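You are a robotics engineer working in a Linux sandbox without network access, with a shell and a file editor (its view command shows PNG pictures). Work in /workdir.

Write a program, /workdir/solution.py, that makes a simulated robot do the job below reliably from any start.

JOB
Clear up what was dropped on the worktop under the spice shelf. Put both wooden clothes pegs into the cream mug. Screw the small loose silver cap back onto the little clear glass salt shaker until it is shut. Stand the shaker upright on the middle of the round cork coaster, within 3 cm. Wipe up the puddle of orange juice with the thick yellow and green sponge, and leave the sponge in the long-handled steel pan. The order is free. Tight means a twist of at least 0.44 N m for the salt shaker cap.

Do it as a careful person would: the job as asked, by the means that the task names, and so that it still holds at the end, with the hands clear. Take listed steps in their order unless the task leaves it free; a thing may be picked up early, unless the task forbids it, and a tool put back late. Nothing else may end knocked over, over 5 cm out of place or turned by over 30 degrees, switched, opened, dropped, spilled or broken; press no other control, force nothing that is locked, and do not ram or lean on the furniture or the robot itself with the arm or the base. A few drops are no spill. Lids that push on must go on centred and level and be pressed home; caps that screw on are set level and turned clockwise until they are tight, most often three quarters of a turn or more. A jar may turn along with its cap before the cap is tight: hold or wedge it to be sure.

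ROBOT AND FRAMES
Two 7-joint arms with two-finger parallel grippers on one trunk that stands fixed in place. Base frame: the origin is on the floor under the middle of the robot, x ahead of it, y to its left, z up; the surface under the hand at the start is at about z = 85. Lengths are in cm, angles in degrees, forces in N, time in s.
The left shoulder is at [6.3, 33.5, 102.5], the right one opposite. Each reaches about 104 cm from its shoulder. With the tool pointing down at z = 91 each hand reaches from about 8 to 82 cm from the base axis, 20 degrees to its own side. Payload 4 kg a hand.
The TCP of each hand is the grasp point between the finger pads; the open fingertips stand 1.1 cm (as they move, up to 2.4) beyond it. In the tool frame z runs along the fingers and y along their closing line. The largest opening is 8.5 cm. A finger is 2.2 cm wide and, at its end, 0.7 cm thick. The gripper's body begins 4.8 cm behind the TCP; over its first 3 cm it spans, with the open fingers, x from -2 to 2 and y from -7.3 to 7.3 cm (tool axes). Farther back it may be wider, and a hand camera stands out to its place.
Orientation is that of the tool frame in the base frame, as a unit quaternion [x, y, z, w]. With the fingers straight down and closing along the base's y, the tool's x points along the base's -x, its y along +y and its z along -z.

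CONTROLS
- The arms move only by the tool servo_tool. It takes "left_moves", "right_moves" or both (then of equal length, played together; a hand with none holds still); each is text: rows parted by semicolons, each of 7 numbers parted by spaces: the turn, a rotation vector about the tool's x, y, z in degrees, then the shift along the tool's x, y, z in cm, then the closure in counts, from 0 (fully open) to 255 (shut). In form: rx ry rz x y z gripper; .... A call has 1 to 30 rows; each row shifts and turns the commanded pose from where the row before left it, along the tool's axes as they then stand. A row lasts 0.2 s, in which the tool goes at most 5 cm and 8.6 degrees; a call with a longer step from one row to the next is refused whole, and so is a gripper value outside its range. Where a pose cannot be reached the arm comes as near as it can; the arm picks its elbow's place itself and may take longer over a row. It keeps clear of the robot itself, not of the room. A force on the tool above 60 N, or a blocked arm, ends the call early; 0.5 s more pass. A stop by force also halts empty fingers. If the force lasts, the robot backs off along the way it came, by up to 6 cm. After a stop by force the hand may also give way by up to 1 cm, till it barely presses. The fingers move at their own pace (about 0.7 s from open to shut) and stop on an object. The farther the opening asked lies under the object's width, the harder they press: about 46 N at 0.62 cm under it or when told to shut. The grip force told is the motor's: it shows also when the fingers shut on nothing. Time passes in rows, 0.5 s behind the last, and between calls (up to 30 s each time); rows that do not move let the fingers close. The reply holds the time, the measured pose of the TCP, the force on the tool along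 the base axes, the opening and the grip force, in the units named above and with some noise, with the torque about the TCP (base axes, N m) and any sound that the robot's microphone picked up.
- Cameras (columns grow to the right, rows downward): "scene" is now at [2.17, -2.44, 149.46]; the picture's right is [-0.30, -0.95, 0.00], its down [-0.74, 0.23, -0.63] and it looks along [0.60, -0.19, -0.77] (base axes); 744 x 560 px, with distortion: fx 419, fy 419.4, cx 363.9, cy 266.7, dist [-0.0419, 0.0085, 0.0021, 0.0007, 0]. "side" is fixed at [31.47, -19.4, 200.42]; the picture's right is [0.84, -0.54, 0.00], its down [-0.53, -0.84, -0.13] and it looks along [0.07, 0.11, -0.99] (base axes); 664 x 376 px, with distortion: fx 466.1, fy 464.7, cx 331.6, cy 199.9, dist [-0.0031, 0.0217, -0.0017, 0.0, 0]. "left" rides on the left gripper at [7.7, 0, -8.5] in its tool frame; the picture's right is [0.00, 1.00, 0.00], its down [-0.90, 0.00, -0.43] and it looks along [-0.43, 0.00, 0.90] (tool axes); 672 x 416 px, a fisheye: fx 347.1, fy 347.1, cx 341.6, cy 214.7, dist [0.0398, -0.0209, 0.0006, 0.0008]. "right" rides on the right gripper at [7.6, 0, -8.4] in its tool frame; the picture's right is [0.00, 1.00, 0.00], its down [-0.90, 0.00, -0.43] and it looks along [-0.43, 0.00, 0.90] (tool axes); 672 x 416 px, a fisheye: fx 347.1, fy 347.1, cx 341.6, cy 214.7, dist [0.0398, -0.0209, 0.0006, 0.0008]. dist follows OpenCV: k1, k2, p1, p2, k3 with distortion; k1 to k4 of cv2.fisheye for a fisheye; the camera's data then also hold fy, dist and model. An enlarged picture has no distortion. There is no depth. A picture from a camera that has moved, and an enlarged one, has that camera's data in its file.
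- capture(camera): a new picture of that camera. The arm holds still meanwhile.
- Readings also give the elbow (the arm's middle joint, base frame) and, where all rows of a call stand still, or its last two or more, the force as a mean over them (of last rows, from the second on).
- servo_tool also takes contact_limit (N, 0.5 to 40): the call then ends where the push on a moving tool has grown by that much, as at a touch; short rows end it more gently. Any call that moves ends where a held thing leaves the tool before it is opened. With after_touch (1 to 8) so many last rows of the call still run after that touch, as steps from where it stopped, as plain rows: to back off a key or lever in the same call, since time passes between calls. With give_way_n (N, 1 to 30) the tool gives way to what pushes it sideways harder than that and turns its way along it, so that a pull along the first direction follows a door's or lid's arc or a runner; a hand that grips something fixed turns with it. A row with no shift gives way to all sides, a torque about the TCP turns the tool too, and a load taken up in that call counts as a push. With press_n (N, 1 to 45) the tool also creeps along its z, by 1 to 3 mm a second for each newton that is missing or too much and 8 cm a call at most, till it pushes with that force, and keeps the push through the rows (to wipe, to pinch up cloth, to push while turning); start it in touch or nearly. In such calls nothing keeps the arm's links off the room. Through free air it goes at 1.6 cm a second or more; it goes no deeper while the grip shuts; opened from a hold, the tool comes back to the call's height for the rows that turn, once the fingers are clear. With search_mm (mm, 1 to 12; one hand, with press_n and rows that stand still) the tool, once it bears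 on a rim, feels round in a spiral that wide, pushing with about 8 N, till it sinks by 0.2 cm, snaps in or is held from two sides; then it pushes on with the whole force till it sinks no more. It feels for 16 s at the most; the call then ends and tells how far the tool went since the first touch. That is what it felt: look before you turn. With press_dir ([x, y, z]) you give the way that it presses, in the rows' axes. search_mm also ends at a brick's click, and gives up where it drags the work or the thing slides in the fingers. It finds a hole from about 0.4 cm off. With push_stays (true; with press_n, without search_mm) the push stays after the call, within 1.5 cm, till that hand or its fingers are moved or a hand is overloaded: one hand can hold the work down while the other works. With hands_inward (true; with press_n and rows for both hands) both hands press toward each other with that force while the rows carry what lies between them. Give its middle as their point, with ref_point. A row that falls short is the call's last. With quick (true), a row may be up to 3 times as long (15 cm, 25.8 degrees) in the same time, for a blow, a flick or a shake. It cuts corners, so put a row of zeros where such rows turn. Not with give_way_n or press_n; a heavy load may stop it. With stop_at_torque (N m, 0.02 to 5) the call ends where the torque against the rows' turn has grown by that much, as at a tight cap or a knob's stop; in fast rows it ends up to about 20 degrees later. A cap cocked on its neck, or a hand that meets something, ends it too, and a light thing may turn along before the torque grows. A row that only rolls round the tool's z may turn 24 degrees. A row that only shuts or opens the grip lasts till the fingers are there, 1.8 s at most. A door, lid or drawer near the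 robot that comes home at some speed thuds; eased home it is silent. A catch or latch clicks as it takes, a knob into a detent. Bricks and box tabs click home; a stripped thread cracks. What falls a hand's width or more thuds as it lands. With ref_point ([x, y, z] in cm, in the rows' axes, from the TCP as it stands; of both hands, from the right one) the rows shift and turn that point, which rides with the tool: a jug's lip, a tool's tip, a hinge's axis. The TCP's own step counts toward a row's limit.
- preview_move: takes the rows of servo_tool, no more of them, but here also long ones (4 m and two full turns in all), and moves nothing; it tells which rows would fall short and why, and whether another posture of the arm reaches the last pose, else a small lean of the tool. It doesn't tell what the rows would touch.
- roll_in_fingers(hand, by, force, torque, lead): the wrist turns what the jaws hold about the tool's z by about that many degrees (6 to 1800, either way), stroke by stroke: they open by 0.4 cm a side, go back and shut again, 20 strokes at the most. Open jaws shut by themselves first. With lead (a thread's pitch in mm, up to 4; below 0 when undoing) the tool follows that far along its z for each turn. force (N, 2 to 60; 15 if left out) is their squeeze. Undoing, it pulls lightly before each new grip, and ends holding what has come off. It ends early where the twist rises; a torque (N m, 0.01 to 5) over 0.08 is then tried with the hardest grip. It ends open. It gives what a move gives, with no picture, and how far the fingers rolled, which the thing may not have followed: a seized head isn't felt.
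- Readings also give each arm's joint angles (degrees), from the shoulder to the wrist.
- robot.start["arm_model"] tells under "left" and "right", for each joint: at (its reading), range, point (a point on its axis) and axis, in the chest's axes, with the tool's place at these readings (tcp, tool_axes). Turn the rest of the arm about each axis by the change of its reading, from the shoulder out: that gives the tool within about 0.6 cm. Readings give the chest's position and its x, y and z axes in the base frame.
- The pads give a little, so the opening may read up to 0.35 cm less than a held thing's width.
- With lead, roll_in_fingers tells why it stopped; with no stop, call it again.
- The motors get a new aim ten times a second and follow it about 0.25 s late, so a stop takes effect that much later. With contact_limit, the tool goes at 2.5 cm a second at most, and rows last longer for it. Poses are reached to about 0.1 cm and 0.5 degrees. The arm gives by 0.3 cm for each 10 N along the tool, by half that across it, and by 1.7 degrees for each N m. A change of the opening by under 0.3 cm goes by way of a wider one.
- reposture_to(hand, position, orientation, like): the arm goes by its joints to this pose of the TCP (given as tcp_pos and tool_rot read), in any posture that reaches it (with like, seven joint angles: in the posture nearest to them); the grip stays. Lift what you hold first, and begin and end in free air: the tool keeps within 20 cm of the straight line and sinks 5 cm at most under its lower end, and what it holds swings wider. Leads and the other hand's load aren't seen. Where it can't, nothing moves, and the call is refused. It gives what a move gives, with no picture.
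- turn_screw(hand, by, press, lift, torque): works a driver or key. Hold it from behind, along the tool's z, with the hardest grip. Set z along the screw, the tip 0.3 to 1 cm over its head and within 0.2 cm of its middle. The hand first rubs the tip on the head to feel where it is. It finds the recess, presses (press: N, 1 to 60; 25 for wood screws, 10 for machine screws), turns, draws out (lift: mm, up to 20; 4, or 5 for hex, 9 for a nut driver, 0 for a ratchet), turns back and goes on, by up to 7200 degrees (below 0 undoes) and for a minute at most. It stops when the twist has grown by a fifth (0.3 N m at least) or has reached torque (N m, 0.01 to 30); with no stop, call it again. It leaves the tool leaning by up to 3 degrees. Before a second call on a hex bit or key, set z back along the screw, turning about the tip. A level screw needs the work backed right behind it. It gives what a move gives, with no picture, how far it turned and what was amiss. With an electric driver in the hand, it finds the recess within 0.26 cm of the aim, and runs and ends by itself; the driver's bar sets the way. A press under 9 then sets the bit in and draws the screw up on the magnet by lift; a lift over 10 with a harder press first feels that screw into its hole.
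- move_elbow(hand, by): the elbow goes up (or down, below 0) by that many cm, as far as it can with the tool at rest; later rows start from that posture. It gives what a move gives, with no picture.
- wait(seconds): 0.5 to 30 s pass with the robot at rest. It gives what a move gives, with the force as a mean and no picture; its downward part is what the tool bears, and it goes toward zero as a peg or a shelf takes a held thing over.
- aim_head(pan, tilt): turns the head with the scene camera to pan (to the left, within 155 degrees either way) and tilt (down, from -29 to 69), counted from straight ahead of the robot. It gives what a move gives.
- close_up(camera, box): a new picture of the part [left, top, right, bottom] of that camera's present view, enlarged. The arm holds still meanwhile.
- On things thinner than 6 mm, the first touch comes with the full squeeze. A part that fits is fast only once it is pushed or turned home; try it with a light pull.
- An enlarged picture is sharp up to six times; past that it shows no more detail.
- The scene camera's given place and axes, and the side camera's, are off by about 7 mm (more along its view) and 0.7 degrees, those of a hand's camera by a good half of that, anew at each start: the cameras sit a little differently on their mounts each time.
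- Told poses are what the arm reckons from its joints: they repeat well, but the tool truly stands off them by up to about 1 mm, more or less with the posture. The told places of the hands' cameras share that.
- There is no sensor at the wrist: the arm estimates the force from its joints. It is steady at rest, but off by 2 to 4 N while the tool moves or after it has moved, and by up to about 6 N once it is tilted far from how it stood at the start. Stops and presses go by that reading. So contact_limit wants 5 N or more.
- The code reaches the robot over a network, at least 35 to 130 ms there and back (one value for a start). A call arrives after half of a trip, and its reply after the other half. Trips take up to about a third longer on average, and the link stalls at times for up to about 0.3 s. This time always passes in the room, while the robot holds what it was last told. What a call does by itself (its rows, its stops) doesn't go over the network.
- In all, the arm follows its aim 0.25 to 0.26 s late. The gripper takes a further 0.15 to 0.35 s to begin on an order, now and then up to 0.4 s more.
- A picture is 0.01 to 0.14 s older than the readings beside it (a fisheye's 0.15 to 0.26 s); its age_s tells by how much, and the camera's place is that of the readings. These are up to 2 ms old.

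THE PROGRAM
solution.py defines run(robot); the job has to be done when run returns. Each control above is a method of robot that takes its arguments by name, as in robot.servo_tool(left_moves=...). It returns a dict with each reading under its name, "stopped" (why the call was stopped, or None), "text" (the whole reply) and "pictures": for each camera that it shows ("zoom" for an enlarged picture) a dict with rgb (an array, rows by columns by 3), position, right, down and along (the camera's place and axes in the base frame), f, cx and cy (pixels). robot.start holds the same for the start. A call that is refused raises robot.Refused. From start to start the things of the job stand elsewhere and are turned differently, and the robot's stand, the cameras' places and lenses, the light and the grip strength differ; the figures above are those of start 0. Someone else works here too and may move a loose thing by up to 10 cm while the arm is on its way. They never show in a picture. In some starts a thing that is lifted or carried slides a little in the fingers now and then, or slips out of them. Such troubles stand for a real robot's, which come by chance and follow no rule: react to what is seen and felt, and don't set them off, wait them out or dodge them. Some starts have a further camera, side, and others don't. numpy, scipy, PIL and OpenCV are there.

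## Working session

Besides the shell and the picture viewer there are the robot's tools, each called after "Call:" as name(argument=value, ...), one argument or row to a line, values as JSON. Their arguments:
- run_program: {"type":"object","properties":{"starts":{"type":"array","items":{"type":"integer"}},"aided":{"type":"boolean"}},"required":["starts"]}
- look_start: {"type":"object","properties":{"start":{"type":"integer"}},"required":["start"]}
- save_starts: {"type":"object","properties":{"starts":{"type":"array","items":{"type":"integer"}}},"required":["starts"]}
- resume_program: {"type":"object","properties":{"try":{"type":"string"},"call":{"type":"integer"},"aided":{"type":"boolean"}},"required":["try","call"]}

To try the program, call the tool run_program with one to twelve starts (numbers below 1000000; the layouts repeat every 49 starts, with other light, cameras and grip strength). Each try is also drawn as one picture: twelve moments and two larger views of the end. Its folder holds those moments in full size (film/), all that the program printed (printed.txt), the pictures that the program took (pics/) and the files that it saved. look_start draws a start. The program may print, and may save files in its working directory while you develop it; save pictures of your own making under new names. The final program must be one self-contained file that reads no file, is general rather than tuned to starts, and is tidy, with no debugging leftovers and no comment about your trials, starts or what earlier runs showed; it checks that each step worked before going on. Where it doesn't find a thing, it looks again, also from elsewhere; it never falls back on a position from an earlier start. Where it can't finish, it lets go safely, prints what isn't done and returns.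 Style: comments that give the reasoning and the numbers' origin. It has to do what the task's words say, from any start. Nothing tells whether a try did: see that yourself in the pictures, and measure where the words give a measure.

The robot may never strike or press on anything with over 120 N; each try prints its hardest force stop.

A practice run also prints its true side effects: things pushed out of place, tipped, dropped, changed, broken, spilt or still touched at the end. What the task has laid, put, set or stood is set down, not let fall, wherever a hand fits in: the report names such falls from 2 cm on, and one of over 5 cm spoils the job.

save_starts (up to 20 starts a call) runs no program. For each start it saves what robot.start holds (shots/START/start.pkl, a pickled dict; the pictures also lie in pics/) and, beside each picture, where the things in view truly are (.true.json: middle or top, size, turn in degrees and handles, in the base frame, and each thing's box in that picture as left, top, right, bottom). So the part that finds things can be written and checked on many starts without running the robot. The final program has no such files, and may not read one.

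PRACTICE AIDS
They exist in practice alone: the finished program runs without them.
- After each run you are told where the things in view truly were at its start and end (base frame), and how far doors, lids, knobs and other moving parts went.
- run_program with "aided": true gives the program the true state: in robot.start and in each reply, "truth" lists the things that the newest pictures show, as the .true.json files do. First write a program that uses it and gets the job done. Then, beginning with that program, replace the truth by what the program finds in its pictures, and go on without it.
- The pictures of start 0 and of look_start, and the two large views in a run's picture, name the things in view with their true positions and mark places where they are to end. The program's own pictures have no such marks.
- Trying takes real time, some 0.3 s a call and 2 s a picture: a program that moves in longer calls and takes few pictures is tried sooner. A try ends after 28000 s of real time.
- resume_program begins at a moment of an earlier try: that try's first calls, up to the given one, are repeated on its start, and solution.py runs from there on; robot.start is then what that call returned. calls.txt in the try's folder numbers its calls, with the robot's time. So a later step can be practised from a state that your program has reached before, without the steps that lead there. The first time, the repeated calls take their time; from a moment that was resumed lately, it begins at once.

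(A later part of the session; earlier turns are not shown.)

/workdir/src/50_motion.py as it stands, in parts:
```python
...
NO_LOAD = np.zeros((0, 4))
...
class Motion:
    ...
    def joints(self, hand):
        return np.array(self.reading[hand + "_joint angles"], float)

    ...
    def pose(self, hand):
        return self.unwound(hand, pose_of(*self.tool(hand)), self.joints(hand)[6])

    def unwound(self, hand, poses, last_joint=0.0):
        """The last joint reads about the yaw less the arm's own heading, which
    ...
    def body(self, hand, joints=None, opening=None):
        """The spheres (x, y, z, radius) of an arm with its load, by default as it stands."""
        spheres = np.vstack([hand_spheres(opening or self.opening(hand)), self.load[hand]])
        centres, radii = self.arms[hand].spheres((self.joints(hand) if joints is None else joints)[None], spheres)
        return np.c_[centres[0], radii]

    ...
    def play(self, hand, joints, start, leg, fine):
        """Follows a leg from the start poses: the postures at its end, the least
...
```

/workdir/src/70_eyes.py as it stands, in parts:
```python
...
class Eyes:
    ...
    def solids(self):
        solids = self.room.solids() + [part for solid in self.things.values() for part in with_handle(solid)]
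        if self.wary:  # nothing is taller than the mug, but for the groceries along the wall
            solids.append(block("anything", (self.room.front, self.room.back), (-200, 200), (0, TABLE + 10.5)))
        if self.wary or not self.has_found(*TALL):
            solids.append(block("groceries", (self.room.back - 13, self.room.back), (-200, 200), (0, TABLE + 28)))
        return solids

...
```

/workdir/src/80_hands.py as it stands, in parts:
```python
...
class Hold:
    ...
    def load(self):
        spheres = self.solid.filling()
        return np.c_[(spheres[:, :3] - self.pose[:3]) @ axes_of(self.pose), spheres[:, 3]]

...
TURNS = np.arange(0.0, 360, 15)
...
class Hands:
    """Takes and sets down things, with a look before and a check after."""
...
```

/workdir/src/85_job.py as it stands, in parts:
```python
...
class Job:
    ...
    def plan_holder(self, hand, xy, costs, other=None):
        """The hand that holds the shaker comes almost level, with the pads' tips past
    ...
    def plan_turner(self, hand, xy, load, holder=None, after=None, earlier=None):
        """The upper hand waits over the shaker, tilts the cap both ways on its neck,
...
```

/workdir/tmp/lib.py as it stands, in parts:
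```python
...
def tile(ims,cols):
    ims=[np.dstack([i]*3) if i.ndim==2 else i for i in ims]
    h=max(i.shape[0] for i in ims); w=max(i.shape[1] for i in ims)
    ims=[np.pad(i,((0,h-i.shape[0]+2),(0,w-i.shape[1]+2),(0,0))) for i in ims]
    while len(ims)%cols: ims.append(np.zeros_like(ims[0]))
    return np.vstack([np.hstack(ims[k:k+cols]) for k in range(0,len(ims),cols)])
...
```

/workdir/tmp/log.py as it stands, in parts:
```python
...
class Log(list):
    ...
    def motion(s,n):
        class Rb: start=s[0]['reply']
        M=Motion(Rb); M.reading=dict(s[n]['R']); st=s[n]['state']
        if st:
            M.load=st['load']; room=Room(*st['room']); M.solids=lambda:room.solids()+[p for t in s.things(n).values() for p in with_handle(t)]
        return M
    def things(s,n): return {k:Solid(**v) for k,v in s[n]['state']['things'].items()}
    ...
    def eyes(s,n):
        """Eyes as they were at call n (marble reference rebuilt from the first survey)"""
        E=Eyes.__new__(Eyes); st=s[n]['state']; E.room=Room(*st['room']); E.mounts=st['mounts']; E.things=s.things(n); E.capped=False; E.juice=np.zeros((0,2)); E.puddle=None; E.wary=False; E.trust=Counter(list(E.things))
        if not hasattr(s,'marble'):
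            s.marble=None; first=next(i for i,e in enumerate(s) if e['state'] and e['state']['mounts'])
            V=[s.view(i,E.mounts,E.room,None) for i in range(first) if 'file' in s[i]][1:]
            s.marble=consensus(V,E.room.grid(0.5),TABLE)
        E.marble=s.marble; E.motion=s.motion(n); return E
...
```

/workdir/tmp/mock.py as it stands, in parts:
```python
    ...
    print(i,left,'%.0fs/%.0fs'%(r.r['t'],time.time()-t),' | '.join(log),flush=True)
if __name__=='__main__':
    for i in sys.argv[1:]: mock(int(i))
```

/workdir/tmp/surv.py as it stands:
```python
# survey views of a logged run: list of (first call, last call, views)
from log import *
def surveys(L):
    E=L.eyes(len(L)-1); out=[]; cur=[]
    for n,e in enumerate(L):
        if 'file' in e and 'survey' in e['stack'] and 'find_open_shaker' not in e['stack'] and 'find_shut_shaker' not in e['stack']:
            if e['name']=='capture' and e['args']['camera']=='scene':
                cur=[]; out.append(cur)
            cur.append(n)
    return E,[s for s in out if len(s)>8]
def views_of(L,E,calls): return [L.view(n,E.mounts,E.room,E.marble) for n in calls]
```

```bash
cd /workdir/tmp; export OMP_NUM_THREADS=1; python3 log.py 035_start15 166 192 | cut -c1-190; echo; python3 log.py 035_start26 146 196 | cut -c1-190;  python3 log.py 035_start26 234 266 | cut -c1-190; echo; python3 log.py 035_start10 216 232 | cut -c1-190
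```

```text
166 308s capture check<_run_code<_run_module_as_main 190_scene.png
167 308s close_up zoom<seek<track 191_zoom.png
168 321s sv set_fingers<pick<close_shaker r [ 41.  -31.7 113.    0.1   0.2   0.2] o5.45 F[-3.  1. -0.]
169 326s sv trace<carry<approach r [ 32.   14.9  93.9  -0.   -0.3 -60.2] o5.45 F[-2. -2.  0.]
170 326s capture check<approach<pick 195_scene.png
171 326s capture check<approach<pick 196_right.png
172 326s close_up zoom<seek<track 197_zoom.png
173 337s sv trace<carry<approach r [31.8 14.9 94.1 -0.1 -0.1 59.9] o5.45 F[-2.  2. -1.]
174 337s capture check<approach<pick 199_scene.png
175 337s capture check<approach<pick 200_right.png
176 337s close_up zoom<seek<track 201_zoom.png
177 340s sv trace<carry<approach r [31.8 15.  94.  -0.1 -0.1 59.7] o5.45 F[0. 1. 0.]
178 343s sv trace<feel_to<pick r [31.8 14.9 87.5 -0.1 -0.1 60.3] o5.45 F[0. 1. 0.]
179 345s sv set_fingers<pick<close_shaker r [31.8 14.9 87.5 -0.1 -0.1 60.3] o3.60 F[-1.  0.  0.]
180 347s sv trace<carry<pick r [31.8 14.9 90.1 -0.1 -0.1 60.3] o3.60 F[-1.  1. -2.]
181 348s sv trace<travel<park l [ 43.1  43.  112.   -0.3  -0.    9.8] o7.15 F[ 1.  0. -1.]
182 349s sv trace<carry<approach r [31.8 14.9 90.  -0.1 -0.1 60.3] o3.60 F[-1.  1. -0.]
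183 349s capture check<approach<drop 208_scene.png
184 349s capture check<approach<drop 209_right.png
185 349s close_up zoom<seek<track 210_zoom.png
186 351s sv trace<carry<approach r [31.8 15.  90.  -0.1 -0.1 60.3] o3.60 F[-0.  0. -1.]
187 353s sv trace<feel_to<drop r [31.8 14.9 87.5 -0.1 -0.1 60.3] o3.60 F[-0.  2.  0.]
188 354s sv set_fingers<let_go<drop r [31.8 14.9 87.5  0.   0.4 60.3] o5.00 F[-2.  2.  0.]
189 356s sv trace<carry<drop r [31.9 15.  95.5  0.2 -0.  59.8] o5.00 F[-1.  3. -2.]
190 357s sv trace<travel<park l [ 42.9  43.  112.    0.2  -0.1  10.2] o7.15 F[-1.  2. -1.]
191 361s sv trace<travel<park r [ 41.2 -31.8 113.2  -0.1   0.1   0.2] o5.00 F[-4.  2.  1.]

146 270s capture check<_run_code<_run_module_as_main 167_scene.png
147 270s close_up zoom<seek<track 168_zoom.png
148 285s sv set_fingers<pick<move l [ 43.   43.  112.    0.1  -0.1  10.1] o6.65 F[-1. -0.  1.]
149 290s sv trace<carry<approach l [ 56.1  -4.4  96.4  10.1 -38.4 -74.9] o6.65 F[0. 1. 2.]
150 290s capture check<approach<pick 172_scene.png
151 290s capture check<approach<pick 173_left.png
152 290s close_up zoom<seek<track 174_zoom.png
153 292s sv trace<carry<approach l [ 56.1  -4.3  96.6  10.6 -38.3 -75. ] o6.65 F[1. 0. 2.]
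154 296s sv trace<feel_to<pick l [ 57.4  -8.7  89.2  10.4 -38.8 -75. ] o6.65 F[1. 1. 1.]
155 298s sv set_fingers<pick<move l [ 57.4  -8.7  89.2  10.4 -38.9 -74.9] o3.84 F[0. 1. 1.]
156 300s sv trace<carry<pick l [ 57.4  -8.7  91.7  10.3 -38.9 -74.9] o3.84 F[ 1. -0.  0.]
157 301s sv trace<carry<approach l [ 52.1  -9.   91.8  10.3 -38.9 -75.4] o3.84 F[1. 0. 0.]
158 301s capture check<approach<drop 180_scene.png
159 301s capture check<approach<drop 181_left.png
160 303s sv trace<carry<approach l [ 52.1  -9.1  91.7  10.6 -38.7 -74.9] o3.84 F[0. 1. 1.]
161 304s sv trace<feel_to<drop l [ 52.2  -9.   89.2  10.6 -38.9 -74.8] o3.84 F[1. 0. 2.]
162 306s sv set_fingers<let_go<drop l [ 52.2  -9.   89.2  10.6 -38.9 -74.8] o5.55 F[0. 1. 3.]
163 307s sv trace<carry<drop l [ 51.2  -5.3  95.8  10.3 -39.1 -74.9] o5.55 F[0. 0. 1.]
164 312s sv trace<travel<park l [ 43.1  43.  112.1  -0.1  -0.1   9.9] o5.55 F[-0. -1.  1.]
165 337s sv set_fingers<pick<close_shaker r [ 41.  -36.  113.1   0.    0.   -0. ] o5.40 F[ 0. -0.  1.]
166 341s sv trace<carry<approach r [39.   7.8 94.  -0.3 -0.2 74.9] o5.40 F[ 0. -1. -0.]
167 341s capture check<approach<pick 190_scene.png
168 341s capture check<approach<pick 191_right.png
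169 341s close_up zoom<seek<track 192_zoom.png
170 343s sv trace<carry<approach r [39.   7.7 94.1  0.4  0.3 74.8] o5.40 F[-2.  1.  1.]
171 347s sv trace<feel_to<pick r [38.9  7.7 87.5 -0.4 -0.3 75.3] o5.40 F[-1.  0.  1.]
172 349s sv set_fingers<pick<close_shaker r [38.9  7.7 87.6 -0.2 -0.1 75.3] o3.61 F[-1.  0.  2.]
173 350s sv trace<carry<pick r [38.9  7.7 90.  -0.3 -0.  74.9] o3.61 F[-0. -0. -1.]
174 354s sv trace<carry<approach r [52.3 -9.5 99.2  0.3 -0.2 15.4] o3.61 F[-0. -1. -1.]
175 354s capture check<approach<close_shaker 198_scene.png
176 354s capture check<approach<close_shaker 199_right.png
177 354s close_up zoom<seek<track 200_zoom.png
178 357s sv trace<carry<approach r [52.2 -9.5 99.1  0.1  0.2 14.7] o3.61 F[1. 0. 1.]
179 358s sv set_fingers<take_hold_of_shaker<close_shaker l [ 43.1  43.  112.1  -0.1  -0.    9.9] o6.95 F[ 0. -0.  1.]
180 364s sv trace<carry<approach l [ 45.8 -11.2  91.   72.1  19.7  15. ] o6.95 F[1. 0. 1.]
181 364s capture check<approach<take_hold_of_shaker 204_scene.png
182 364s capture check<approach<take_hold_of_shaker 205_left.png
183 364s close_up zoom<seek<track 206_zoom.png
184 368s sv trace<back_off<clear_hands l [ 41.2 -12.5  93.4  72.6  19.8  15.2] o6.95 F[2. 0. 1.]
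185 372s sv trace<travel<park l [ 43.1  43.  112.   -0.3  -0.1   9.9] o6.95 F[ 0. -1.  1.]
186 376s sv trace<carry<approach r [38.9  7.6 90.1 -0.3 -0.1 75.4] o3.61 F[ 0. -0.  1.]
187 376s capture check<approach<drop 210_scene.png
188 376s capture check<approach<drop 211_right.png
189 376s close_up zoom<seek<track 212_zoom.png
190 378s sv trace<carry<approach r [38.9  7.6 90.1 -0.4 -0.2 75.3] o3.61 F[0. 0. 0.]
191 380s sv trace<feel_to<drop r [38.9  7.7 87.6  0.2 -0.3 75.3] o3.61 F[-1.  0.  1.]
192 382s sv set_fingers<let_go<drop r [38.9  7.7 87.6  0.2 -0.3 75.3] o5.02 F[0. 1. 2.]
193 383s sv trace<carry<drop r [38.9  7.7 95.5 -0.2  0.  75.3] o5.02 F[-0. -2.  1.]
194 384s sv trace<travel<park l [ 43.1  43.  112.    0.1  -0.2   9.9] o6.95 F[ 0. -1.  2.]
195 388s sv trace<travel<park r [ 40.9 -36.1 112.9   0.3   0.3  -0.1] o5.02 F[0. 0. 2.]
234 430s sv trace<travel<park r [ 41.  -36.  113.1   0.    0.    0.2] o5.02 F[-1.  2.  2.]
235 462s sv set_fingers<pick<close_shaker r [ 41.  -36.  113.   -0.2   0.1   0.1] o5.40 F[ 0. -0.  1.]
236 466s sv trace<carry<approach r [39.1  7.8 93.9  0.4  0.  75. ] o5.40 F[-1. -1. -0.]
237 466s capture check<approach<pick 262_scene.png
238 466s capture check<approach<pick 263_right.png
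239 466s close_up zoom<seek<track 264_zoom.png
240 468s sv trace<carry<approach r [38.9  7.8 94.1 -0.2 -0.3 75. ] o5.40 F[ 1. -1. -0.]
241 472s sv trace<feel_to<pick r [38.9  7.8 87.5 -0.1  0.1 75. ] o5.40 F[0. 0. 2.]
242 474s sv set_fingers<pick<close_shaker r [38.9  7.8 87.5 -0.1  0.1 75. ] o3.61 F[-0.  0.  1.]
243 475s sv trace<carry<pick r [39.   7.7 90.1 -0.1  0.1 75. ] o3.61 F[-1.  0. -1.]
244 480s sv trace<carry<approach r [52.2 -9.7 99.1  0.2 -0.1 15.1] o3.61 F[-0. -1.  1.]
245 480s capture check<approach<close_shaker 270_scene.png
246 480s capture check<approach<close_shaker 271_right.png
247 480s close_up zoom<seek<track 272_zoom.png
248 482s sv trace<carry<approach r [52.1 -9.7 99.2  0.2  0.  15.1] o3.61 F[ 0. -1. -1.]
249 483s sv set_fingers<take_hold_of_shaker<close_shaker l [ 43.   43.  112.   -0.4   0.1  10.1] o6.95 F[-0.  0.  1.]
250 488s sv trace<carry<approach l [ 45.6 -11.4  91.2  72.7  19.8  15.4] o6.95 F[1. 1. 0.]
251 488s capture check<approach<take_hold_of_shaker 276_scene.png
252 488s capture check<approach<take_hold_of_shaker 277_left.png
253 488s close_up zoom<seek<track 278_zoom.png
254 492s sv trace<back_off<clear_hands l [ 41.  -12.7  93.5  72.6  19.5  15.2] o6.95 F[2. 0. 1.]
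255 497s sv trace<travel<park l [ 43.1  43.  112.1   0.   -0.2   9.8] o6.95 F[-0. -1.  0.]
256 501s sv trace<carry<approach r [39.   7.9 89.8  0.2  0.1 74.7] o3.61 F[-0.  0.  2.]
257 501s capture check<approach<drop 282_scene.png
258 501s capture check<approach<drop 283_right.png
259 501s close_up zoom<seek<track 284_zoom.png
260 503s sv trace<carry<approach r [38.9  7.8 90.  -0.4 -0.3 75. ] o3.61 F[-2.  0.  0.]
261 505s sv trace<feel_to<drop r [38.8  7.9 87.5 -0.3  0.2 75.2] o3.61 F[-1.  1.  0.]
262 506s sv set_fingers<let_go<drop r [38.8  7.8 87.5  0.   0.2 75. ] o5.02 F[-1. -0. -0.]
263 507s sv trace<carry<drop r [38.8  7.8 95.5  0.   0.2 75. ] o5.02 F[ 1.  2. -1.]
264 508s sv trace<travel<park l [ 43.   43.  112.    0.   -0.1  10.3] o6.95 F[0. 0. 0.]
265 512s sv trace<travel<park r [ 41.1 -36.  113.   -0.1  -0.1  -0.2] o5.02 F[-0.  0.  1.]

216 459s capture check<_run_code<_run_module_as_main 245_scene.png
217 464s sv set_fingers<pick<stand_shaker l [ 43.   43.  112.1   0.3   0.1  10.1] o6.55 F[2. 0. 1.]
218 470s sv trace<carry<approach l [  28.7  -19.4   94.4  -15.6  -57.7 -104.8] o6.55 F[ 0.  3. -1.]
219 470s capture check<approach<pick 248_scene.png
220 470s capture check<approach<pick 249_left.png
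221 471s sv trace<carry<approach l [  28.8  -19.2   94.5  -15.4  -57.9 -105.1] o6.55 F[ 1.  2. -1.]
222 475s sv trace<feel_to<pick l [  27.3  -25.1   89.1  -15.6  -58.4 -105.1] o6.55 F[0. 2. 0.]
223 477s sv set_fingers<pick<stand_shaker l [  27.3  -25.1   89.1  -15.6  -58.4 -105. ] o3.80 F[0. 2. 0.]
224 479s sv trace<carry<pick l [  27.3  -25.1   91.5  -15.3  -57.8 -105. ] o3.80 F[-0.  2. -2.]
225 482s sv trace<carry<approach l [ 47.2 -50.2  92.   -0.2 -60.3 -90.1] o3.80 F[ 2.  2. -3.]
226 482s capture check<approach<drop 255_scene.png
227 482s capture check<approach<drop 256_left.png
228 484s sv trace<travel<park r [ 41.  -36.  113.   -0.1  -0.1   0.1] o6.00 F[ 0. -1. -1.]
229 488s sv trace<carry<approach l [  27.3  -25.    91.6  -15.7  -58.6 -105. ] o3.80 F[ 0.  1. -2.]
230 488s capture check<approach<drop 259_scene.png
231 488s capture check<approach<drop 260_left.png
```

```bash
cd /workdir/tmp; export OMP_NUM_THREADS=1; cat > t31.py <<'E'
from surv import *
def job_at(L,n):
    J=Job.__new__(Job); J.motion=L.motion(n); J.eyes=L.eyes(n); J.eyes.motion=J.motion; J.motion.solids=J.eyes.solids; J.hands=Hands(J.motion,J.eyes); return J
def why(M,hand,legs,i):
    start,q=M.pose(hand),M.joints(hand); turns=M.unwound(hand,legs[0].poses)-legs[0].poses
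    names=[s.name for s in M.solids()]+['other']
    for leg in legs:
        leg=replace(leg,poses=(leg.poses+turns)[i:i+1]); q2,g,sl=M.play(hand,q[None],start[None],leg,True); k=np.argsort(g[:,0])[:3]
        print('   ',leg.poses[0].round(1),[(names[j],round(float(g[j,0]),2)) for j in k],'slack',sl.round(1),q2[0].round(),'margin',leg.margin); q,start=q2[0],leg.poses[0]
if __name__=='__main__':
    L=Log('035_start26')
    for n in (179,183):
        J=job_at(L,n); J.eyes.things=L.things(n+1); M=J.motion; print(J.eyes.things['shaker'].xy)
        pl=M.plan
        def spy(hand,legs,costs=0,after=None):
            if n==183: why(M,hand,legs,2)
            return pl(hand,legs,costs,after)
        M.plan=spy
        p=J.plan_holder('left',J.eyes.things['shaker'].xy,np.zeros(48)); print(p and (p.option,p.cost))
    L=Log('035_start15'); J=job_at(L,180); M=J.motion; xy=J.eyes.things['shaker'].xy
    costs=np.tile([0.0, 0.5], len(TURNS))
    for k in range(8):
        h=J.plan_holder('left',xy,costs,NO_LOAD)
        if not h: break
        p=J.plan_turner('right',xy,M.load['right'],M.body('left',h.joints,3.7)); print('holder',h.poses[1].round(),round(h.cost,1),p and (p.poses[0].round(),p.cost)); costs[h.option]=np.inf
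E
python3 t31.py
```

```text
[52.25 -9.51]
(np.int64(0), np.float64(3.349050949147003))
[52.36 -9.6 ]
    [ 45.8 -11.3  91.1  72.4  19.4  15. ] [('trunk', -2.28), ('shaker', 4.12), ('other', 4.63)] slack [29.1] [  73.   58.   -9.   88.   84.   85. -146.] margin 0.25
    [51.4 -9.8 88.6 72.4 19.4 15. ] [('trunk', -1.82), ('shaker', 2.1), ('other', 3.57)] slack [27.8] [  68.   61.   -7.   87.   88.   80. -147.] margin 0.25
None
```

```bash
cd /workdir; wc src/*; cat build.sh; cat src/00_head* src/10_geometry.py src/20_arm.py
```

```text
    12    118    619 src/00_head.py
    86    370   2985 src/10_geometry.py
   157   1078   8134 src/20_arm.py
   162    884   7714 src/30_view.py
    56    349   2859 src/40_room.py
    77    558   4343 src/45_calibrate.py
   298   1813  15776 src/50_motion.py
   206   1460  10839 src/60_things.py
    91    630   4697 src/65_glass.py
   331   2141  18544 src/70_eyes.py
   318   1877  15396 src/80_hands.py
   410   2438  21571 src/85_job.py
  2204  13716 113477 total
#!/bin/sh
cd /workdir && cat src/[0-9]*.py > solution.py
if [ "$1" = dev ]; then cat dev/spy.py >> solution.py; fi
python3 -c "import ast;ast.parse(open('solution.py').read())" && wc solution.py
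"""Clears up the worktop under the spice shelf: both pegs into the mug, the juice
wiped up and the sponge left in the pan, the cap screwed onto the salt shaker, and
the shaker stood on the coaster.

The hands first look the worktop over.  The marble's veins tell how the cameras sit
on their mounts, and the things are found by their outlines and colours.  Each move
is played through in a model of the arm before it is made, each thing is looked at
again just before the hand closes or opens, and a last survey checks the result.

Lengths are in cm, angles in degrees, forces in N, all in the robot's base frame.
"""

import itertools
from collections import Counter
from dataclasses import dataclass, replace
from functools import partial

import cv2
import numpy as np
from scipy import ndimage
from scipy.spatial.transform import Rotation

HANDS = ("left", "right")
TABLE = 85.0  # height of the worktop, from the task
UP = np.array([0.0, 0.0, 1.0])


# ---------------------------------------------------------------------------
# Poses
#
# A pose is [x, y, z, lean_x, lean_y, yaw].  The yaw is the heading of the
# hand's camera side while the fingers point down; the lean then swings the
# fingertips towards (lean_x, lean_y) by that vector's length in degrees.
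# Unlike quaternions these numbers say which way round the wrist has to roll.
# ---------------------------------------------------------------------------

def rotation(vector):
    """Matrices of rotation vectors in degrees, for any leading shape."""
    vector = np.asarray(vector, float)
    flat = Rotation.from_rotvec(vector.reshape(-1, 3), degrees=True)
    return flat.as_matrix().reshape(vector.shape + (3,))


def rotation_vector(matrix):
    return Rotation.from_matrix(matrix).as_rotvec(degrees=True)


def heading(angle):
    return np.array([np.cos(np.radians(angle)), np.sin(np.radians(angle))])


def bearing(vector):
    return float(np.degrees(np.arctan2(vector[1], vector[0])))


def wrap(angle, period=360):
    return (angle + period / 2) % period - period / 2


def make_pose(xy, z, yaw, lean=0.0, towards=None):
    """By default the hand leans so that its camera comes on top."""
    return np.r_[xy[:2], z, lean * heading(yaw if towards is None else towards), yaw]


def axes_of(pose):
    """The tool's x, y and z as columns, for any leading shape."""
    pose = np.asarray(pose, float)
    zero = np.zeros(pose.shape[:-1])
    lean = rotation(np.stack([pose[..., 4], -pose[..., 3], zero], -1))
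    return lean @ rotation(np.stack([zero, zero, pose[..., 5]], -1)) * [1, -1, -1]


def pose_of(position, axes):
    lean = np.degrees(np.arccos(np.clip(-axes[2, 2], -1, 1))) * heading(bearing(axes[:, 2]))
    upright = rotation([-lean[1], lean[0], 0]) @ axes
    return np.r_[position, lean, bearing(upright[:, 0])]


def shifted(pose, x=0.0, y=0.0, z=0.0, yaw=0.0):
    return pose + np.array([x, y, z, 0, 0, yaw])


def backed(pose, distance):
    """The pose, drawn back along its fingers; for any leading shape."""
    back = axes_of(pose)[..., 2] * distance
    return pose - np.concatenate([back, np.zeros_like(back)], -1)


def placed(pose, point, target):
    """The pose, moved so that a point in the tool's frame comes to the target."""
    return np.r_[np.asarray(target) - axes_of(pose) @ point, pose[3:]]


def steps_between(a, b, shift, turn):
    """How many steps of at most this shift and turn lead from pose a to pose b."""
    change = np.asarray(b) - a
    angle = np.linalg.norm(change[..., 3:], axis=-1)
    return np.maximum(np.linalg.norm(change[..., :3], axis=-1) / shift, angle / turn)


# ---------------------------------------------------------------------------
# The robot's shape and kinematics
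# ---------------------------------------------------------------------------

FULL_OPENING = 8.53  # as read with the gripper at 0 counts; it is linear down to 255


def counts_for(opening):
    return int(np.clip(round(255 * (1 - opening / FULL_OPENING)), 0, 255))


def tip_reach(opening):
    """How far the fingertips stand beyond the TCP.  The fingers swing on
    5.75 cm links, which gives the stated 1.1 cm when open and 2.4 near shut."""
    return np.sqrt(5.75 ** 2 - (3.7 - (FULL_OPENING - opening) / 2) ** 2) - 3.3


def hand_spheres(opening):
    """Spheres (x, y, z, radius; tool frame) that fill the hand: the task's
    measures of fingers, body and camera, and the wrist as pictures show it."""
    tip, pad = tip_reach(opening), opening / 2
    knuckle = pad + 2.55
    side = [(0.7, pad + 0.4, tip - back, 0.42) for back in (0.4, 1.2, 2.1, 3.0)]
    side += [(0.5, pad + 0.9, tip - 2.9, 0.65), (1.2, pad + 0.8, tip - 4.45, 0.85),
             (0.8, knuckle, tip - 5.1, 0.8), (1.2, (pad + 2.1) / 2, (tip - 12.2) / 2, 0.95)]
    spheres = [(sx * x, sy * y, z, r) for x, y, z, r in side for sx in (-1, 1) for sy in (-1, 1)]
    for sy in (-1, 1):
        spheres += [(0, sy * (knuckle + 5.4) / 2, -5.6, 1.3), (0, sy * (4.4 + pad / 3), -7.8, 1.6),
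                    (0, sy * 2.0, -8.4, 2.5), (5.4, sy * 2.4, -15.5, 2.7)]
    spheres += [(7.7, 0, -8.5, 2.1), (5.0, 0, -10.5, 1.8), (-3.7, 0, -12.0, 1.5),
                (0, 0, -11.5, 3.9), (0, 0, -15.0, 4.4), (0, 0, -19.0, 4.5),
                (0, 0, -23.0, 4.5), (0, 0, -27.0, 5.0)]
    return np.array(spheres, float)


class Arm:
    """Kinematics from robot.start["arm_model"], for many postures at once."""

    # Spheres along shoulder - elbow - wrist: (link, share of its length, radius).
    LINKS = ([(0, s, 5.6) for s in (0.15, 0.3, 0.45, 0.6, 0.75, 0.88)] + [(1, 0.0, 7.0)]
             + [(1, s, 5.3) for s in (0.2, 0.4, 0.6, 0.8)] + [(1, 1.0, 5.8)])
    # The arm picks its elbow's place itself, up to 2.5 cm from where follow() puts it.
    ELBOW_DOUBT = np.array([2.5 * (1 - share if link else share) for link, share, _ in LINKS], np.float32)

    def __init__(self, model, chest_position, chest_axes):
        chest = np.array(chest_axes, float)
        self.at = np.array(model["at"], float)
        self.range = np.array(model["range"], float)
        self.points = np.array(model["point"]) @ chest + chest_position
        self.tcp = np.array(model["tcp"]) @ chest + chest_position
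        self.tool = (np.array(model["tool_axes"]) @ chest).T
        axes = np.array(model["axis"]) @ chest
        self.axes = axes / np.linalg.norm(axes, axis=1, keepdims=True)
        self.cross = np.array([np.cross(np.eye(3), axis) for axis in self.axes])
        self.shoulder = self.points[1]

    def forward(self, joints):
        """For (n, 7) angles: joint points, joint axes, tool axes and TCP."""
        angles = np.radians(joints - self.at)[..., None, None]
        turns = np.eye(3) + np.sin(angles) * self.cross + (1 - np.cos(angles)) * (self.cross @ self.cross)
        total = np.broadcast_to(np.eye(3), (len(joints), 3, 3))
        points, axes = [np.broadcast_to(self.points[0], (len(joints), 3))], []
        for i, link in enumerate(np.diff(np.vstack([self.points, self.tcp]), axis=0)):
            axes.append(total @ self.axes[i])
            total = total @ turns[:, i]
            points.append(points[-1] + total @ link)
        return np.stack(points[:7], 1), np.stack(axes, 1), total @ self.tool, points[7]

    def follow(self, joints, tool, tcp, rounds=2):
        """Moves the joints to the given tool poses by the least change, which is
        how servo_tool places the elbow while no joint is at its limit."""
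        for _ in range(rounds):
            points, axes, now, at = self.forward(joints)
            # Metres and radians weigh the same.
            jacobian = np.concatenate([np.cross(axes, at[:, None] - points) / 100, axes], 2)
            error = np.concatenate([(tcp - at) / 100, np.cross(now, tool, axis=1).sum(2) / 2], 1)
            normal = jacobian.transpose(0, 2, 1) @ jacobian + 1e-4 * np.eye(6)
            joints = joints + np.degrees(jacobian @ np.linalg.solve(normal, error[..., None]))[..., 0]
        return joints

    def spheres(self, joints, hand):
        """Centres (n, m, 3) and radii (m) of the hand's spheres and the links'."""
        points, _, tool, tcp = self.forward(joints)
        bones = points[:, [1, 3, 5]]
        links = [bones[:, i] + share * (bones[:, i + 1] - bones[:, i]) for i, share, _ in self.LINKS]
        centres = np.concatenate([tcp[:, None] + hand[:, :3] @ tool.transpose(0, 2, 1), np.stack(links, 1)], 1)
        return centres, np.r_[hand[:, 3], [radius for _, _, radius in self.LINKS]]

    def slack(self, joints):
        """Degrees to the nearest joint limit.  An elbow that is nearly straight
        counts as one, for the arm then has no reach left."""
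        room = np.minimum(joints - self.range[:, 0], self.range[:, 1] - joints)
        return np.minimum(room.min(-1), joints[..., 3] - 12)

    def elbow_up(self, pose):
        """The posture for a pose with the elbow straight above the arm's line
        and the wrist furthest from its limits."""
        tool, tcp = axes_of(pose)[None], pose[None, :3]
        wrist = tcp[0] - 31 * tool[0, :, 2] - self.shoulder  # joint 6 lies 31 cm behind the TCP
        seeds = np.array([[bearing(wrist) * self.axes[0, 2], 15, 0, 85, 0, 70, roll] for roll in (-120, 0, 120)], float)
        for _ in range(25):
            seeds = self.follow(seeds, tool, tcp, 1)
            seeds[:, 0] -= 0.5 * seeds[:, 2]  # trade the upper arm's twist for the first joint
            seeds[:, 2] *= 0.5
        seeds = wrap(self.follow(seeds, tool, tcp, 4))
        return seeds[np.argmax(self.slack(seeds) - 100 * np.linalg.norm(self.forward(seeds)[3] - tcp, axis=1))]


# ---------------------------------------------------------------------------
# Obstacles
# ---------------------------------------------------------------------------

@dataclass
class Solid:
    """An upright prism over a rounded rectangle; with a wall, only its rim."""
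    name: str
    xy: np.ndarray
    top: float
    half: tuple = (0.0, 0.0)
    radius: float = 0.0
    yaw: float = 0.0
    wall: float = 0.0
    bottom: float = 0.0

    def beside(self, points):
        """Signed distance from the outline, as seen from above."""
        offset = points[..., :2] - np.asarray(self.xy, points.dtype)
        c, s = heading(self.yaw).astype(points.dtype)
        u = np.abs(offset[..., 0] * c + offset[..., 1] * s) - float(self.half[0])
        v = np.abs(offset[..., 1] * c - offset[..., 0] * s) - float(self.half[1])
        return np.hypot(np.maximum(u, 0), np.maximum(v, 0)) + np.minimum(np.maximum(u, v), 0) - self.radius

    def distance(self, points):
        flat = self.beside(points)
        if self.wall:
            flat = np.maximum(flat, -flat - self.wall)
        rise = np.maximum(points[..., 2] - float(self.top), float(self.bottom) - points[..., 2])
        return np.hypot(np.maximum(flat, 0), np.maximum(rise, 0)) + np.minimum(np.maximum(flat, rise), 0)

    def at(self, xy, bottom):
        return replace(self, xy=np.asarray(xy, float), bottom=bottom, top=self.top - self.bottom + bottom)

    def filling(self):
        """Spheres (x, y, z, radius) that fill the solid."""
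        extent = np.r_[np.add(self.half, self.radius), (self.top - self.bottom) / 2]
        size = extent.min()
        ticks = [np.linspace(-span, span, int(np.ceil(1.4 * span / size)) + 1) for span in extent - size]
        centres = np.array(list(itertools.product(*ticks))) @ rotation([0, 0, -self.yaw])
        centres += np.r_[self.xy, (self.top + self.bottom) / 2]
        centres = centres[self.beside(centres) < 0.2 - size]
        return np.c_[centres, np.full(len(centres), size)]


def block(name, x, y, z):
    return Solid(name, np.array([np.mean(x), np.mean(y)]), z[1], (np.ptp(x) / 2, np.ptp(y) / 2), bottom=z[0])
```

```bash
cd /workdir; cat src/30_view.py src/40_room.py src/45_calibrate.py
```

```text
# ---------------------------------------------------------------------------
# Pictures and maps
# ---------------------------------------------------------------------------

class Grid:
    """A map of a level patch: rows run along x, columns along y."""

    def __init__(self, x, y, step):
        self.step = step
        self.x, self.y = np.arange(x[0], x[1], step), np.arange(y[0], y[1], step)
        self.xy = np.stack(np.meshgrid(self.x, self.y, indexing="ij"), -1)

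    @classmethod
    def around(cls, xy, reach, step):
        return cls((xy[0] - reach, xy[0] + reach), (xy[1] - reach, xy[1] + reach), step)

    def at_height(self, z):
        return np.dstack([self.xy, np.full(self.xy.shape[:2], z)]).astype(np.float32)

    def place(self, cell):
        return np.array([self.x[0], self.y[0]]) + self.step * np.asarray(cell)

    def cell(self, xy):
        return (np.asarray(xy) - [self.x[0], self.y[0]]) / self.step


class View:
    """A picture with its camera's place and the part that the robot leaves free."""

    def __init__(self, camera, picture, robot_spheres):
        self.camera = camera
        self.rgb = np.asarray(picture["rgb"], np.float32)
        self.model, self.dist = picture.get("model"), picture.get("dist")
        self.focal = np.array([picture["f"], picture.get("fy", picture["f"])])
        self.centre = np.array([picture["cx"], picture["cy"]])
        self.told_position = np.array(picture["position"], float)
        axes = np.array([picture["right"], picture["down"], picture["along"]], float).T
        self.told_axes = Rotation.from_matrix(axes).as_matrix()
        self.mount(np.zeros(6))
        self.free = self.clear_of(robot_spheres)
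        self.tone = None

    def mount(self, error):
        """Corrects the camera's place by a shift and a turn in its own axes."""
        self.position = self.told_position + self.told_axes @ error[:3]
        self.axes = self.told_axes @ rotation(error[3:])

    def project(self, points):
        local = (np.asarray(points) - self.position) @ self.axes
        flat = local[..., :2] / np.maximum(local[..., 2:], 1e-3)
        square = (flat ** 2).sum(-1, keepdims=True)
        if self.model == "fisheye":
            radius = np.sqrt(square) + 1e-9
            angle = np.arctan(radius)
            flat = flat * angle * np.polyval(np.r_[self.dist[::-1], 1], angle ** 2) / radius
        elif self.model:
            k1, k2, p1, p2, k3 = self.dist
            square = np.minimum(square, 4)  # the polynomial folds back far outside the picture
            flat = (flat * np.polyval([k3, k2, k1, 1], square) + square * [p2, p1]
                    + 2 * flat * (flat @ [p2, p1])[..., None])
        return flat * self.focal + self.centre

    def rays(self, pixels):
        flat = ((np.asarray(pixels, float) - self.centre) / self.focal).reshape(-1, 1, 2)
        if self.model:
            lens = cv2.fisheye if self.model == "fisheye" else cv2
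            flat = lens.undistortPoints(flat, np.eye(3), np.array(self.dist, float))
        rays = np.c_[flat.reshape(-1, 2), np.ones(len(flat))] @ self.axes.T
        return rays / np.linalg.norm(rays, axis=1, keepdims=True)

    def clear_of(self, spheres):
        """Mask of the pixels whose rays miss all the spheres."""
        height, width = self.rgb.shape[:2]
        coarse = np.stack(np.meshgrid(np.arange(2, width, 4), np.arange(2, height, 4)), -1)
        offsets = spheres[:, :3] - self.position
        ranges = np.linalg.norm(offsets, axis=1)
        outside = ranges > spheres[:, 3] + 0.3
        cones = np.sqrt(ranges[outside] ** 2 - spheres[outside, 3] ** 2)
        hidden = (self.rays(coarse) @ offsets[outside].T > cones).any(1).reshape(coarse.shape[:2])
        hidden = cv2.dilate(hidden.astype(np.uint8), np.ones((3, 3), np.uint8))
        free = 1 - cv2.resize(hidden, (width, height), interpolation=cv2.INTER_NEAREST)
        free[:3], free[-3:], free[:, :3], free[:, -3:] = 0, 0, 0, 0
        return free

    def sample(self, points, image=None):
        """The picture's values at a 2-D array of points, and where they count."""
        pixels = self.project(points).astype(np.float32)
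        values = cv2.remap(self.rgb if image is None else image, pixels, None, cv2.INTER_LINEAR,
                           borderMode=cv2.BORDER_REPLICATE)
        return values, cv2.remap(self.free, pixels, None, cv2.INTER_NEAREST) > 0

    def balance(self, grid, reference=None):
        """Takes out exposure and colour cast: the logarithms of the colours are
        counted from those of the marble.  Sets the picture's tone, which is
        (red over green, green over blue, brightness)."""
        logs = np.log(self.rgb + 4)
        tone = np.dstack([logs[..., 0] - logs[..., 1], logs[..., 1] - logs[..., 2], logs.mean(2)])
        values, seen = self.sample(grid.at_height(TABLE), tone)
        if reference is not None:
            values, seen = values - reference, seen & np.isfinite(reference[..., 0])
        self.tone = tone - np.median(values[seen] if seen.any() else tone.reshape(-1, 3), axis=0)

    def sharpness(self, points):
        """Pixels to a centimetre at these points."""
        return self.focal[0] / np.linalg.norm(np.asarray(points) - self.position, axis=-1)


def blur(image, sigma):
    return cv2.GaussianBlur(np.asarray(image, np.float32), (0, 0), sigma)


def ramp(value, low, high):
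    """0 up to low, 1 from high on (or the other way round, if high is the smaller)."""
    return np.clip((value - low) / (high - low), 0, 1)


def consensus(views, grid, z):
    """The median tone that the views show at a height, or NaN where none sees it.
    What truly lies at this height stays sharp, while all else is smeared out."""
    points, tones = grid.at_height(z), []
    for view in views:
        tone, seen = view.sample(points, view.tone)
        tones.append(np.where(seen[..., None], tone, np.nan))
    return middle(tones)


def middle(maps):
    """The median over a list of maps, passing over NaN; faster than numpy's own."""
    ranked = np.sort(np.array(maps, np.float32), axis=0)
    count = np.isfinite(ranked).sum(0)[None]
    return (np.take_along_axis(ranked, np.maximum(count - 1, 0) // 2, 0)[0]
            + np.take_along_axis(ranked, count // 2, 0)[0]) / 2


def edge_field(views, grid, z):
    """The edges that the views agree on at a height: their strength, up to 1, times
    the cosine and sine of twice their normal's angle, so that the sign of the
    contrast doesn't matter.  NaN where no view sees."""
    points, total, count = grid.at_height(z), 0, 0
    for view in views:
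        light, seen = view.sample(points, view.tone[..., 2])
        gx, gy = np.gradient(blur(light, max(0.7, 0.07 / grid.step)), grid.step)
        total += np.dstack([gx * gx - gy * gy, 2 * gx * gy]) * (seen / (gx * gx + gy * gy + 0.25))[..., None]
        count += seen
    return np.where(count[..., None] > 0, total / np.maximum(count, min(len(views), 3))[..., None], np.nan)


def average(field, kernel):
    """A map's mean under a kernel at every place, over the cells that were seen;
    NaN where those are less than 40 % of it."""
    seen = np.isfinite(field)
    kernel = kernel.astype(np.float32)
    total = cv2.filter2D(np.where(seen, field, 0).astype(np.float32), -1, kernel, borderType=cv2.BORDER_CONSTANT)
    cover = cv2.filter2D(seen.astype(np.float32), -1, np.abs(kernel), borderType=cv2.BORDER_CONSTANT)
    return np.where(cover > 0.4 * np.abs(kernel).sum(), total / np.maximum(cover, 1e-6), np.nan)


def kernel_points(reach, step):
    ticks = step * np.arange(-int(reach / step), int(reach / step) + 1)
    return np.stack(np.meshgrid(ticks, ticks, indexing="ij"), -1)


# ---------------------------------------------------------------------------
# The room
# ---------------------------------------------------------------------------

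@dataclass
class Room:
    """Where the wall behind the worktop (x) and the one on its right (y) stand."""
    back: float
    side: float

    @property
    def front(self):
        return self.back - 63  # the worktop's depth

    @classmethod
    def measure(cls, views):
        """The worktop is darker than the walls, so each wall's foot is the
        line along which the pictures most steadily get brighter outwards."""
        grid = Grid((10, 110), (-80, 30), 0.25)
        maps = [view.sample(grid.at_height(TABLE)) for view in views]

        def border(axis, outwards, span, along):
            across, other = (grid.x, grid.y) if axis == 0 else (grid.y, grid.x)
            keep = (other > along[0]) & (other < along[1])
            votes, weight = np.zeros(len(across)), np.full(len(across), 0.2 * keep.sum())
            for rgb, seen in maps:
                light = np.moveaxis(np.log(rgb.mean(2) + 8), axis, 0)[:, keep]
                light = ndimage.uniform_filter(light, (5, 9))
                seen = ndimage.minimum_filter1d(np.moveaxis(seen, axis, 0)[:, keep], 13, axis=0)
                step = outwards * (np.roll(light, -3, 0) - np.roll(light, 3, 0))
                votes += (np.tanh(step / 0.4) * seen).sum(1)
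                weight += seen.sum(1)
            score = np.where((across > span[0]) & (across < span[1]), votes / weight, -1)
            return float(across[np.argmax(score)])

        back = border(0, 1, (72, 107), (-45, 25))
        return cls(back, border(1, -1, (-77, -42), (back - 60, back - 3)))

    def solids(self):
        """The fixtures, measured in pictures from the two walls: a shelf 25 cm
        deep, 46.5 cm over the worktop, with jars on it and brackets under it,
        and the tap, 110 to 121 cm from the side wall.  The robot's trunk is
        kept clear too, since rows would fall short near it."""
        return [block("wall", (-150, 200), (self.side - 50, self.side), (0, 300)),
                block("back wall", (self.back, self.back + 50), (-200, 200), (0, 300)),
                block("worktop", (self.front, self.back + 50), (-200, 200), (0, TABLE)),
                block("shelf", (self.back - 25, self.back), (-200, 200), (TABLE + 46.5, 200)),
                block("brackets", (self.back - 9, self.back), (-200, 200), (TABLE + 35, 200)),
                block("tap", (self.back - 27, self.back), (self.side + 108, self.side + 123), (0, TABLE + 31)),
                Solid("trunk", np.zeros(2), 165, radius=10)]

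    def grid(self, step):
        """The worktop from the side wall to the sink, which begins 88 cm from it."""
        return Grid((self.front - 1, self.back), (self.side, self.side + 90), step)


# ---------------------------------------------------------------------------
# Finding how the cameras sit on their mounts
# ---------------------------------------------------------------------------

def marble_pattern(view, grid):
    """The worktop's veins as a view shows them, without light and shade."""
    rgb, seen = view.sample(grid.at_height(TABLE))
    light = np.log(rgb.mean(2) + 10)
    return blur(light, 0.12 / grid.step) - blur(light, 0.8 / grid.step), seen


def plane_drift(view, xy):
    """How a worktop point seems to move (2 x 6) with each part of a mount error."""
    ray = np.r_[xy, TABLE] - view.position
    moves = np.vstack([view.axes.T, np.radians(np.cross(view.axes.T, ray))])
    return (moves[:, :2] - np.outer(moves[:, 2], ray[:2] / ray[2])).T


def tie_points(views, grid, reach):
    """Patches of marble found again in two views: (first, second, place, offset)."""
    maps = [marble_pattern(view, grid) for view in views]
    half, search = int(3.0 / grid.step), int(reach / grid.step)
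    edge, ties = half + search, []
    for i, j in itertools.product(*(range(edge, size - edge, 2 * half) for size in grid.xy.shape[:2])):
        wide, narrow = np.s_[i - edge:i + edge, j - edge:j + edge], np.s_[i - half:i + half, j - half:j + half]
        showing = [k for k, (_, seen) in enumerate(maps) if seen[narrow].all()]
        showing.sort(key=lambda k: np.linalg.norm(views[k].position[:2] - grid.xy[i, j]))
        for first, second in ((a, b) for a in showing[:2] for b in showing if a != b):
            match = cv2.matchTemplate(maps[second][0][wide], maps[first][0][narrow], cv2.TM_CCOEFF_NORMED)
            cell, best = peak(match)
            if best > 0.7 and np.abs(cell - search).max() < search - 1:
                ties.append((first, second, grid.xy[i, j], (cell - search) * grid.step))
    return ties


def peak(score):
    """The highest cell of a map, to a fraction of a cell, and its value."""
    cell = np.array(np.unravel_index(np.argmax(score), score.shape))
    fine = cell.astype(float)
    for axis, unit in enumerate(np.eye(2, dtype=int)):
        if 0 < cell[axis] < score.shape[axis] - 1:
            before, top, after = (score[tuple(cell + k * unit)] for k in (-1, 0, 1))
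            if np.isfinite(before + after) and before + after < 2 * top:
                fine[axis] += (before - after) / (2 * (before - 2 * top + after))
    return fine, float(score[tuple(cell)])


def calibrate(views, room):
    """Finds each camera's mount error (cm and degrees, in its own axes) from the
    marble, which all views must show at the same places, and corrects the views.
    Each view may differ a little more, as the told poses are off by about 1 mm."""
    cameras = sorted({view.camera for view in views})
    spread = np.r_[np.concatenate([np.full(6, 0.7 if name == "scene" else 0.4) for name in cameras]),
                   np.full(6 * len(views), 0.05)]
    slots = [np.r_[6 * cameras.index(view.camera) + np.arange(6), 6 * (len(cameras) + k) + np.arange(6)]
             for k, view in enumerate(views)]
    errors = np.zeros(len(spread))
    for step, reach in ((0.2, 3.6), (0.125, 0.75)):
        ties = tie_points(views, room.grid(step), reach)
        design, offsets = np.zeros((len(ties), 2, len(spread))), np.array([tie[3] for tie in ties]).reshape(-1, 2)
        for row, (first, second, xy, _) in zip(design, ties):
            row[:, slots[first]] += np.tile(plane_drift(views[first], xy), 2)
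            row[:, slots[second]] -= np.tile(plane_drift(views[second], xy), 2)
        change = np.zeros(len(spread))
        # Patches on things that stand on the worktop don't fit, and lose their weight.
        for tolerance in reach * np.geomspace(1, 0.04, 8):
            misfit = np.linalg.norm(design @ change - offsets, axis=1)
            weight = (1 / (1 + (misfit / tolerance) ** 2) / 0.1)[:, None]
            rows = (design * weight[..., None]).reshape(-1, len(spread))
            change = np.linalg.solve(rows.T @ rows + np.diag(spread ** -2.0),
                                     rows.T @ (offsets * weight).ravel() - errors / spread ** 2)
        errors += change
        for view, slot in zip(views, slots):
            view.mount(errors[slot[:6]] + errors[slot[6:]])
    return {name: errors[6 * k:6 * k + 6] for k, name in enumerate(cameras)}
```

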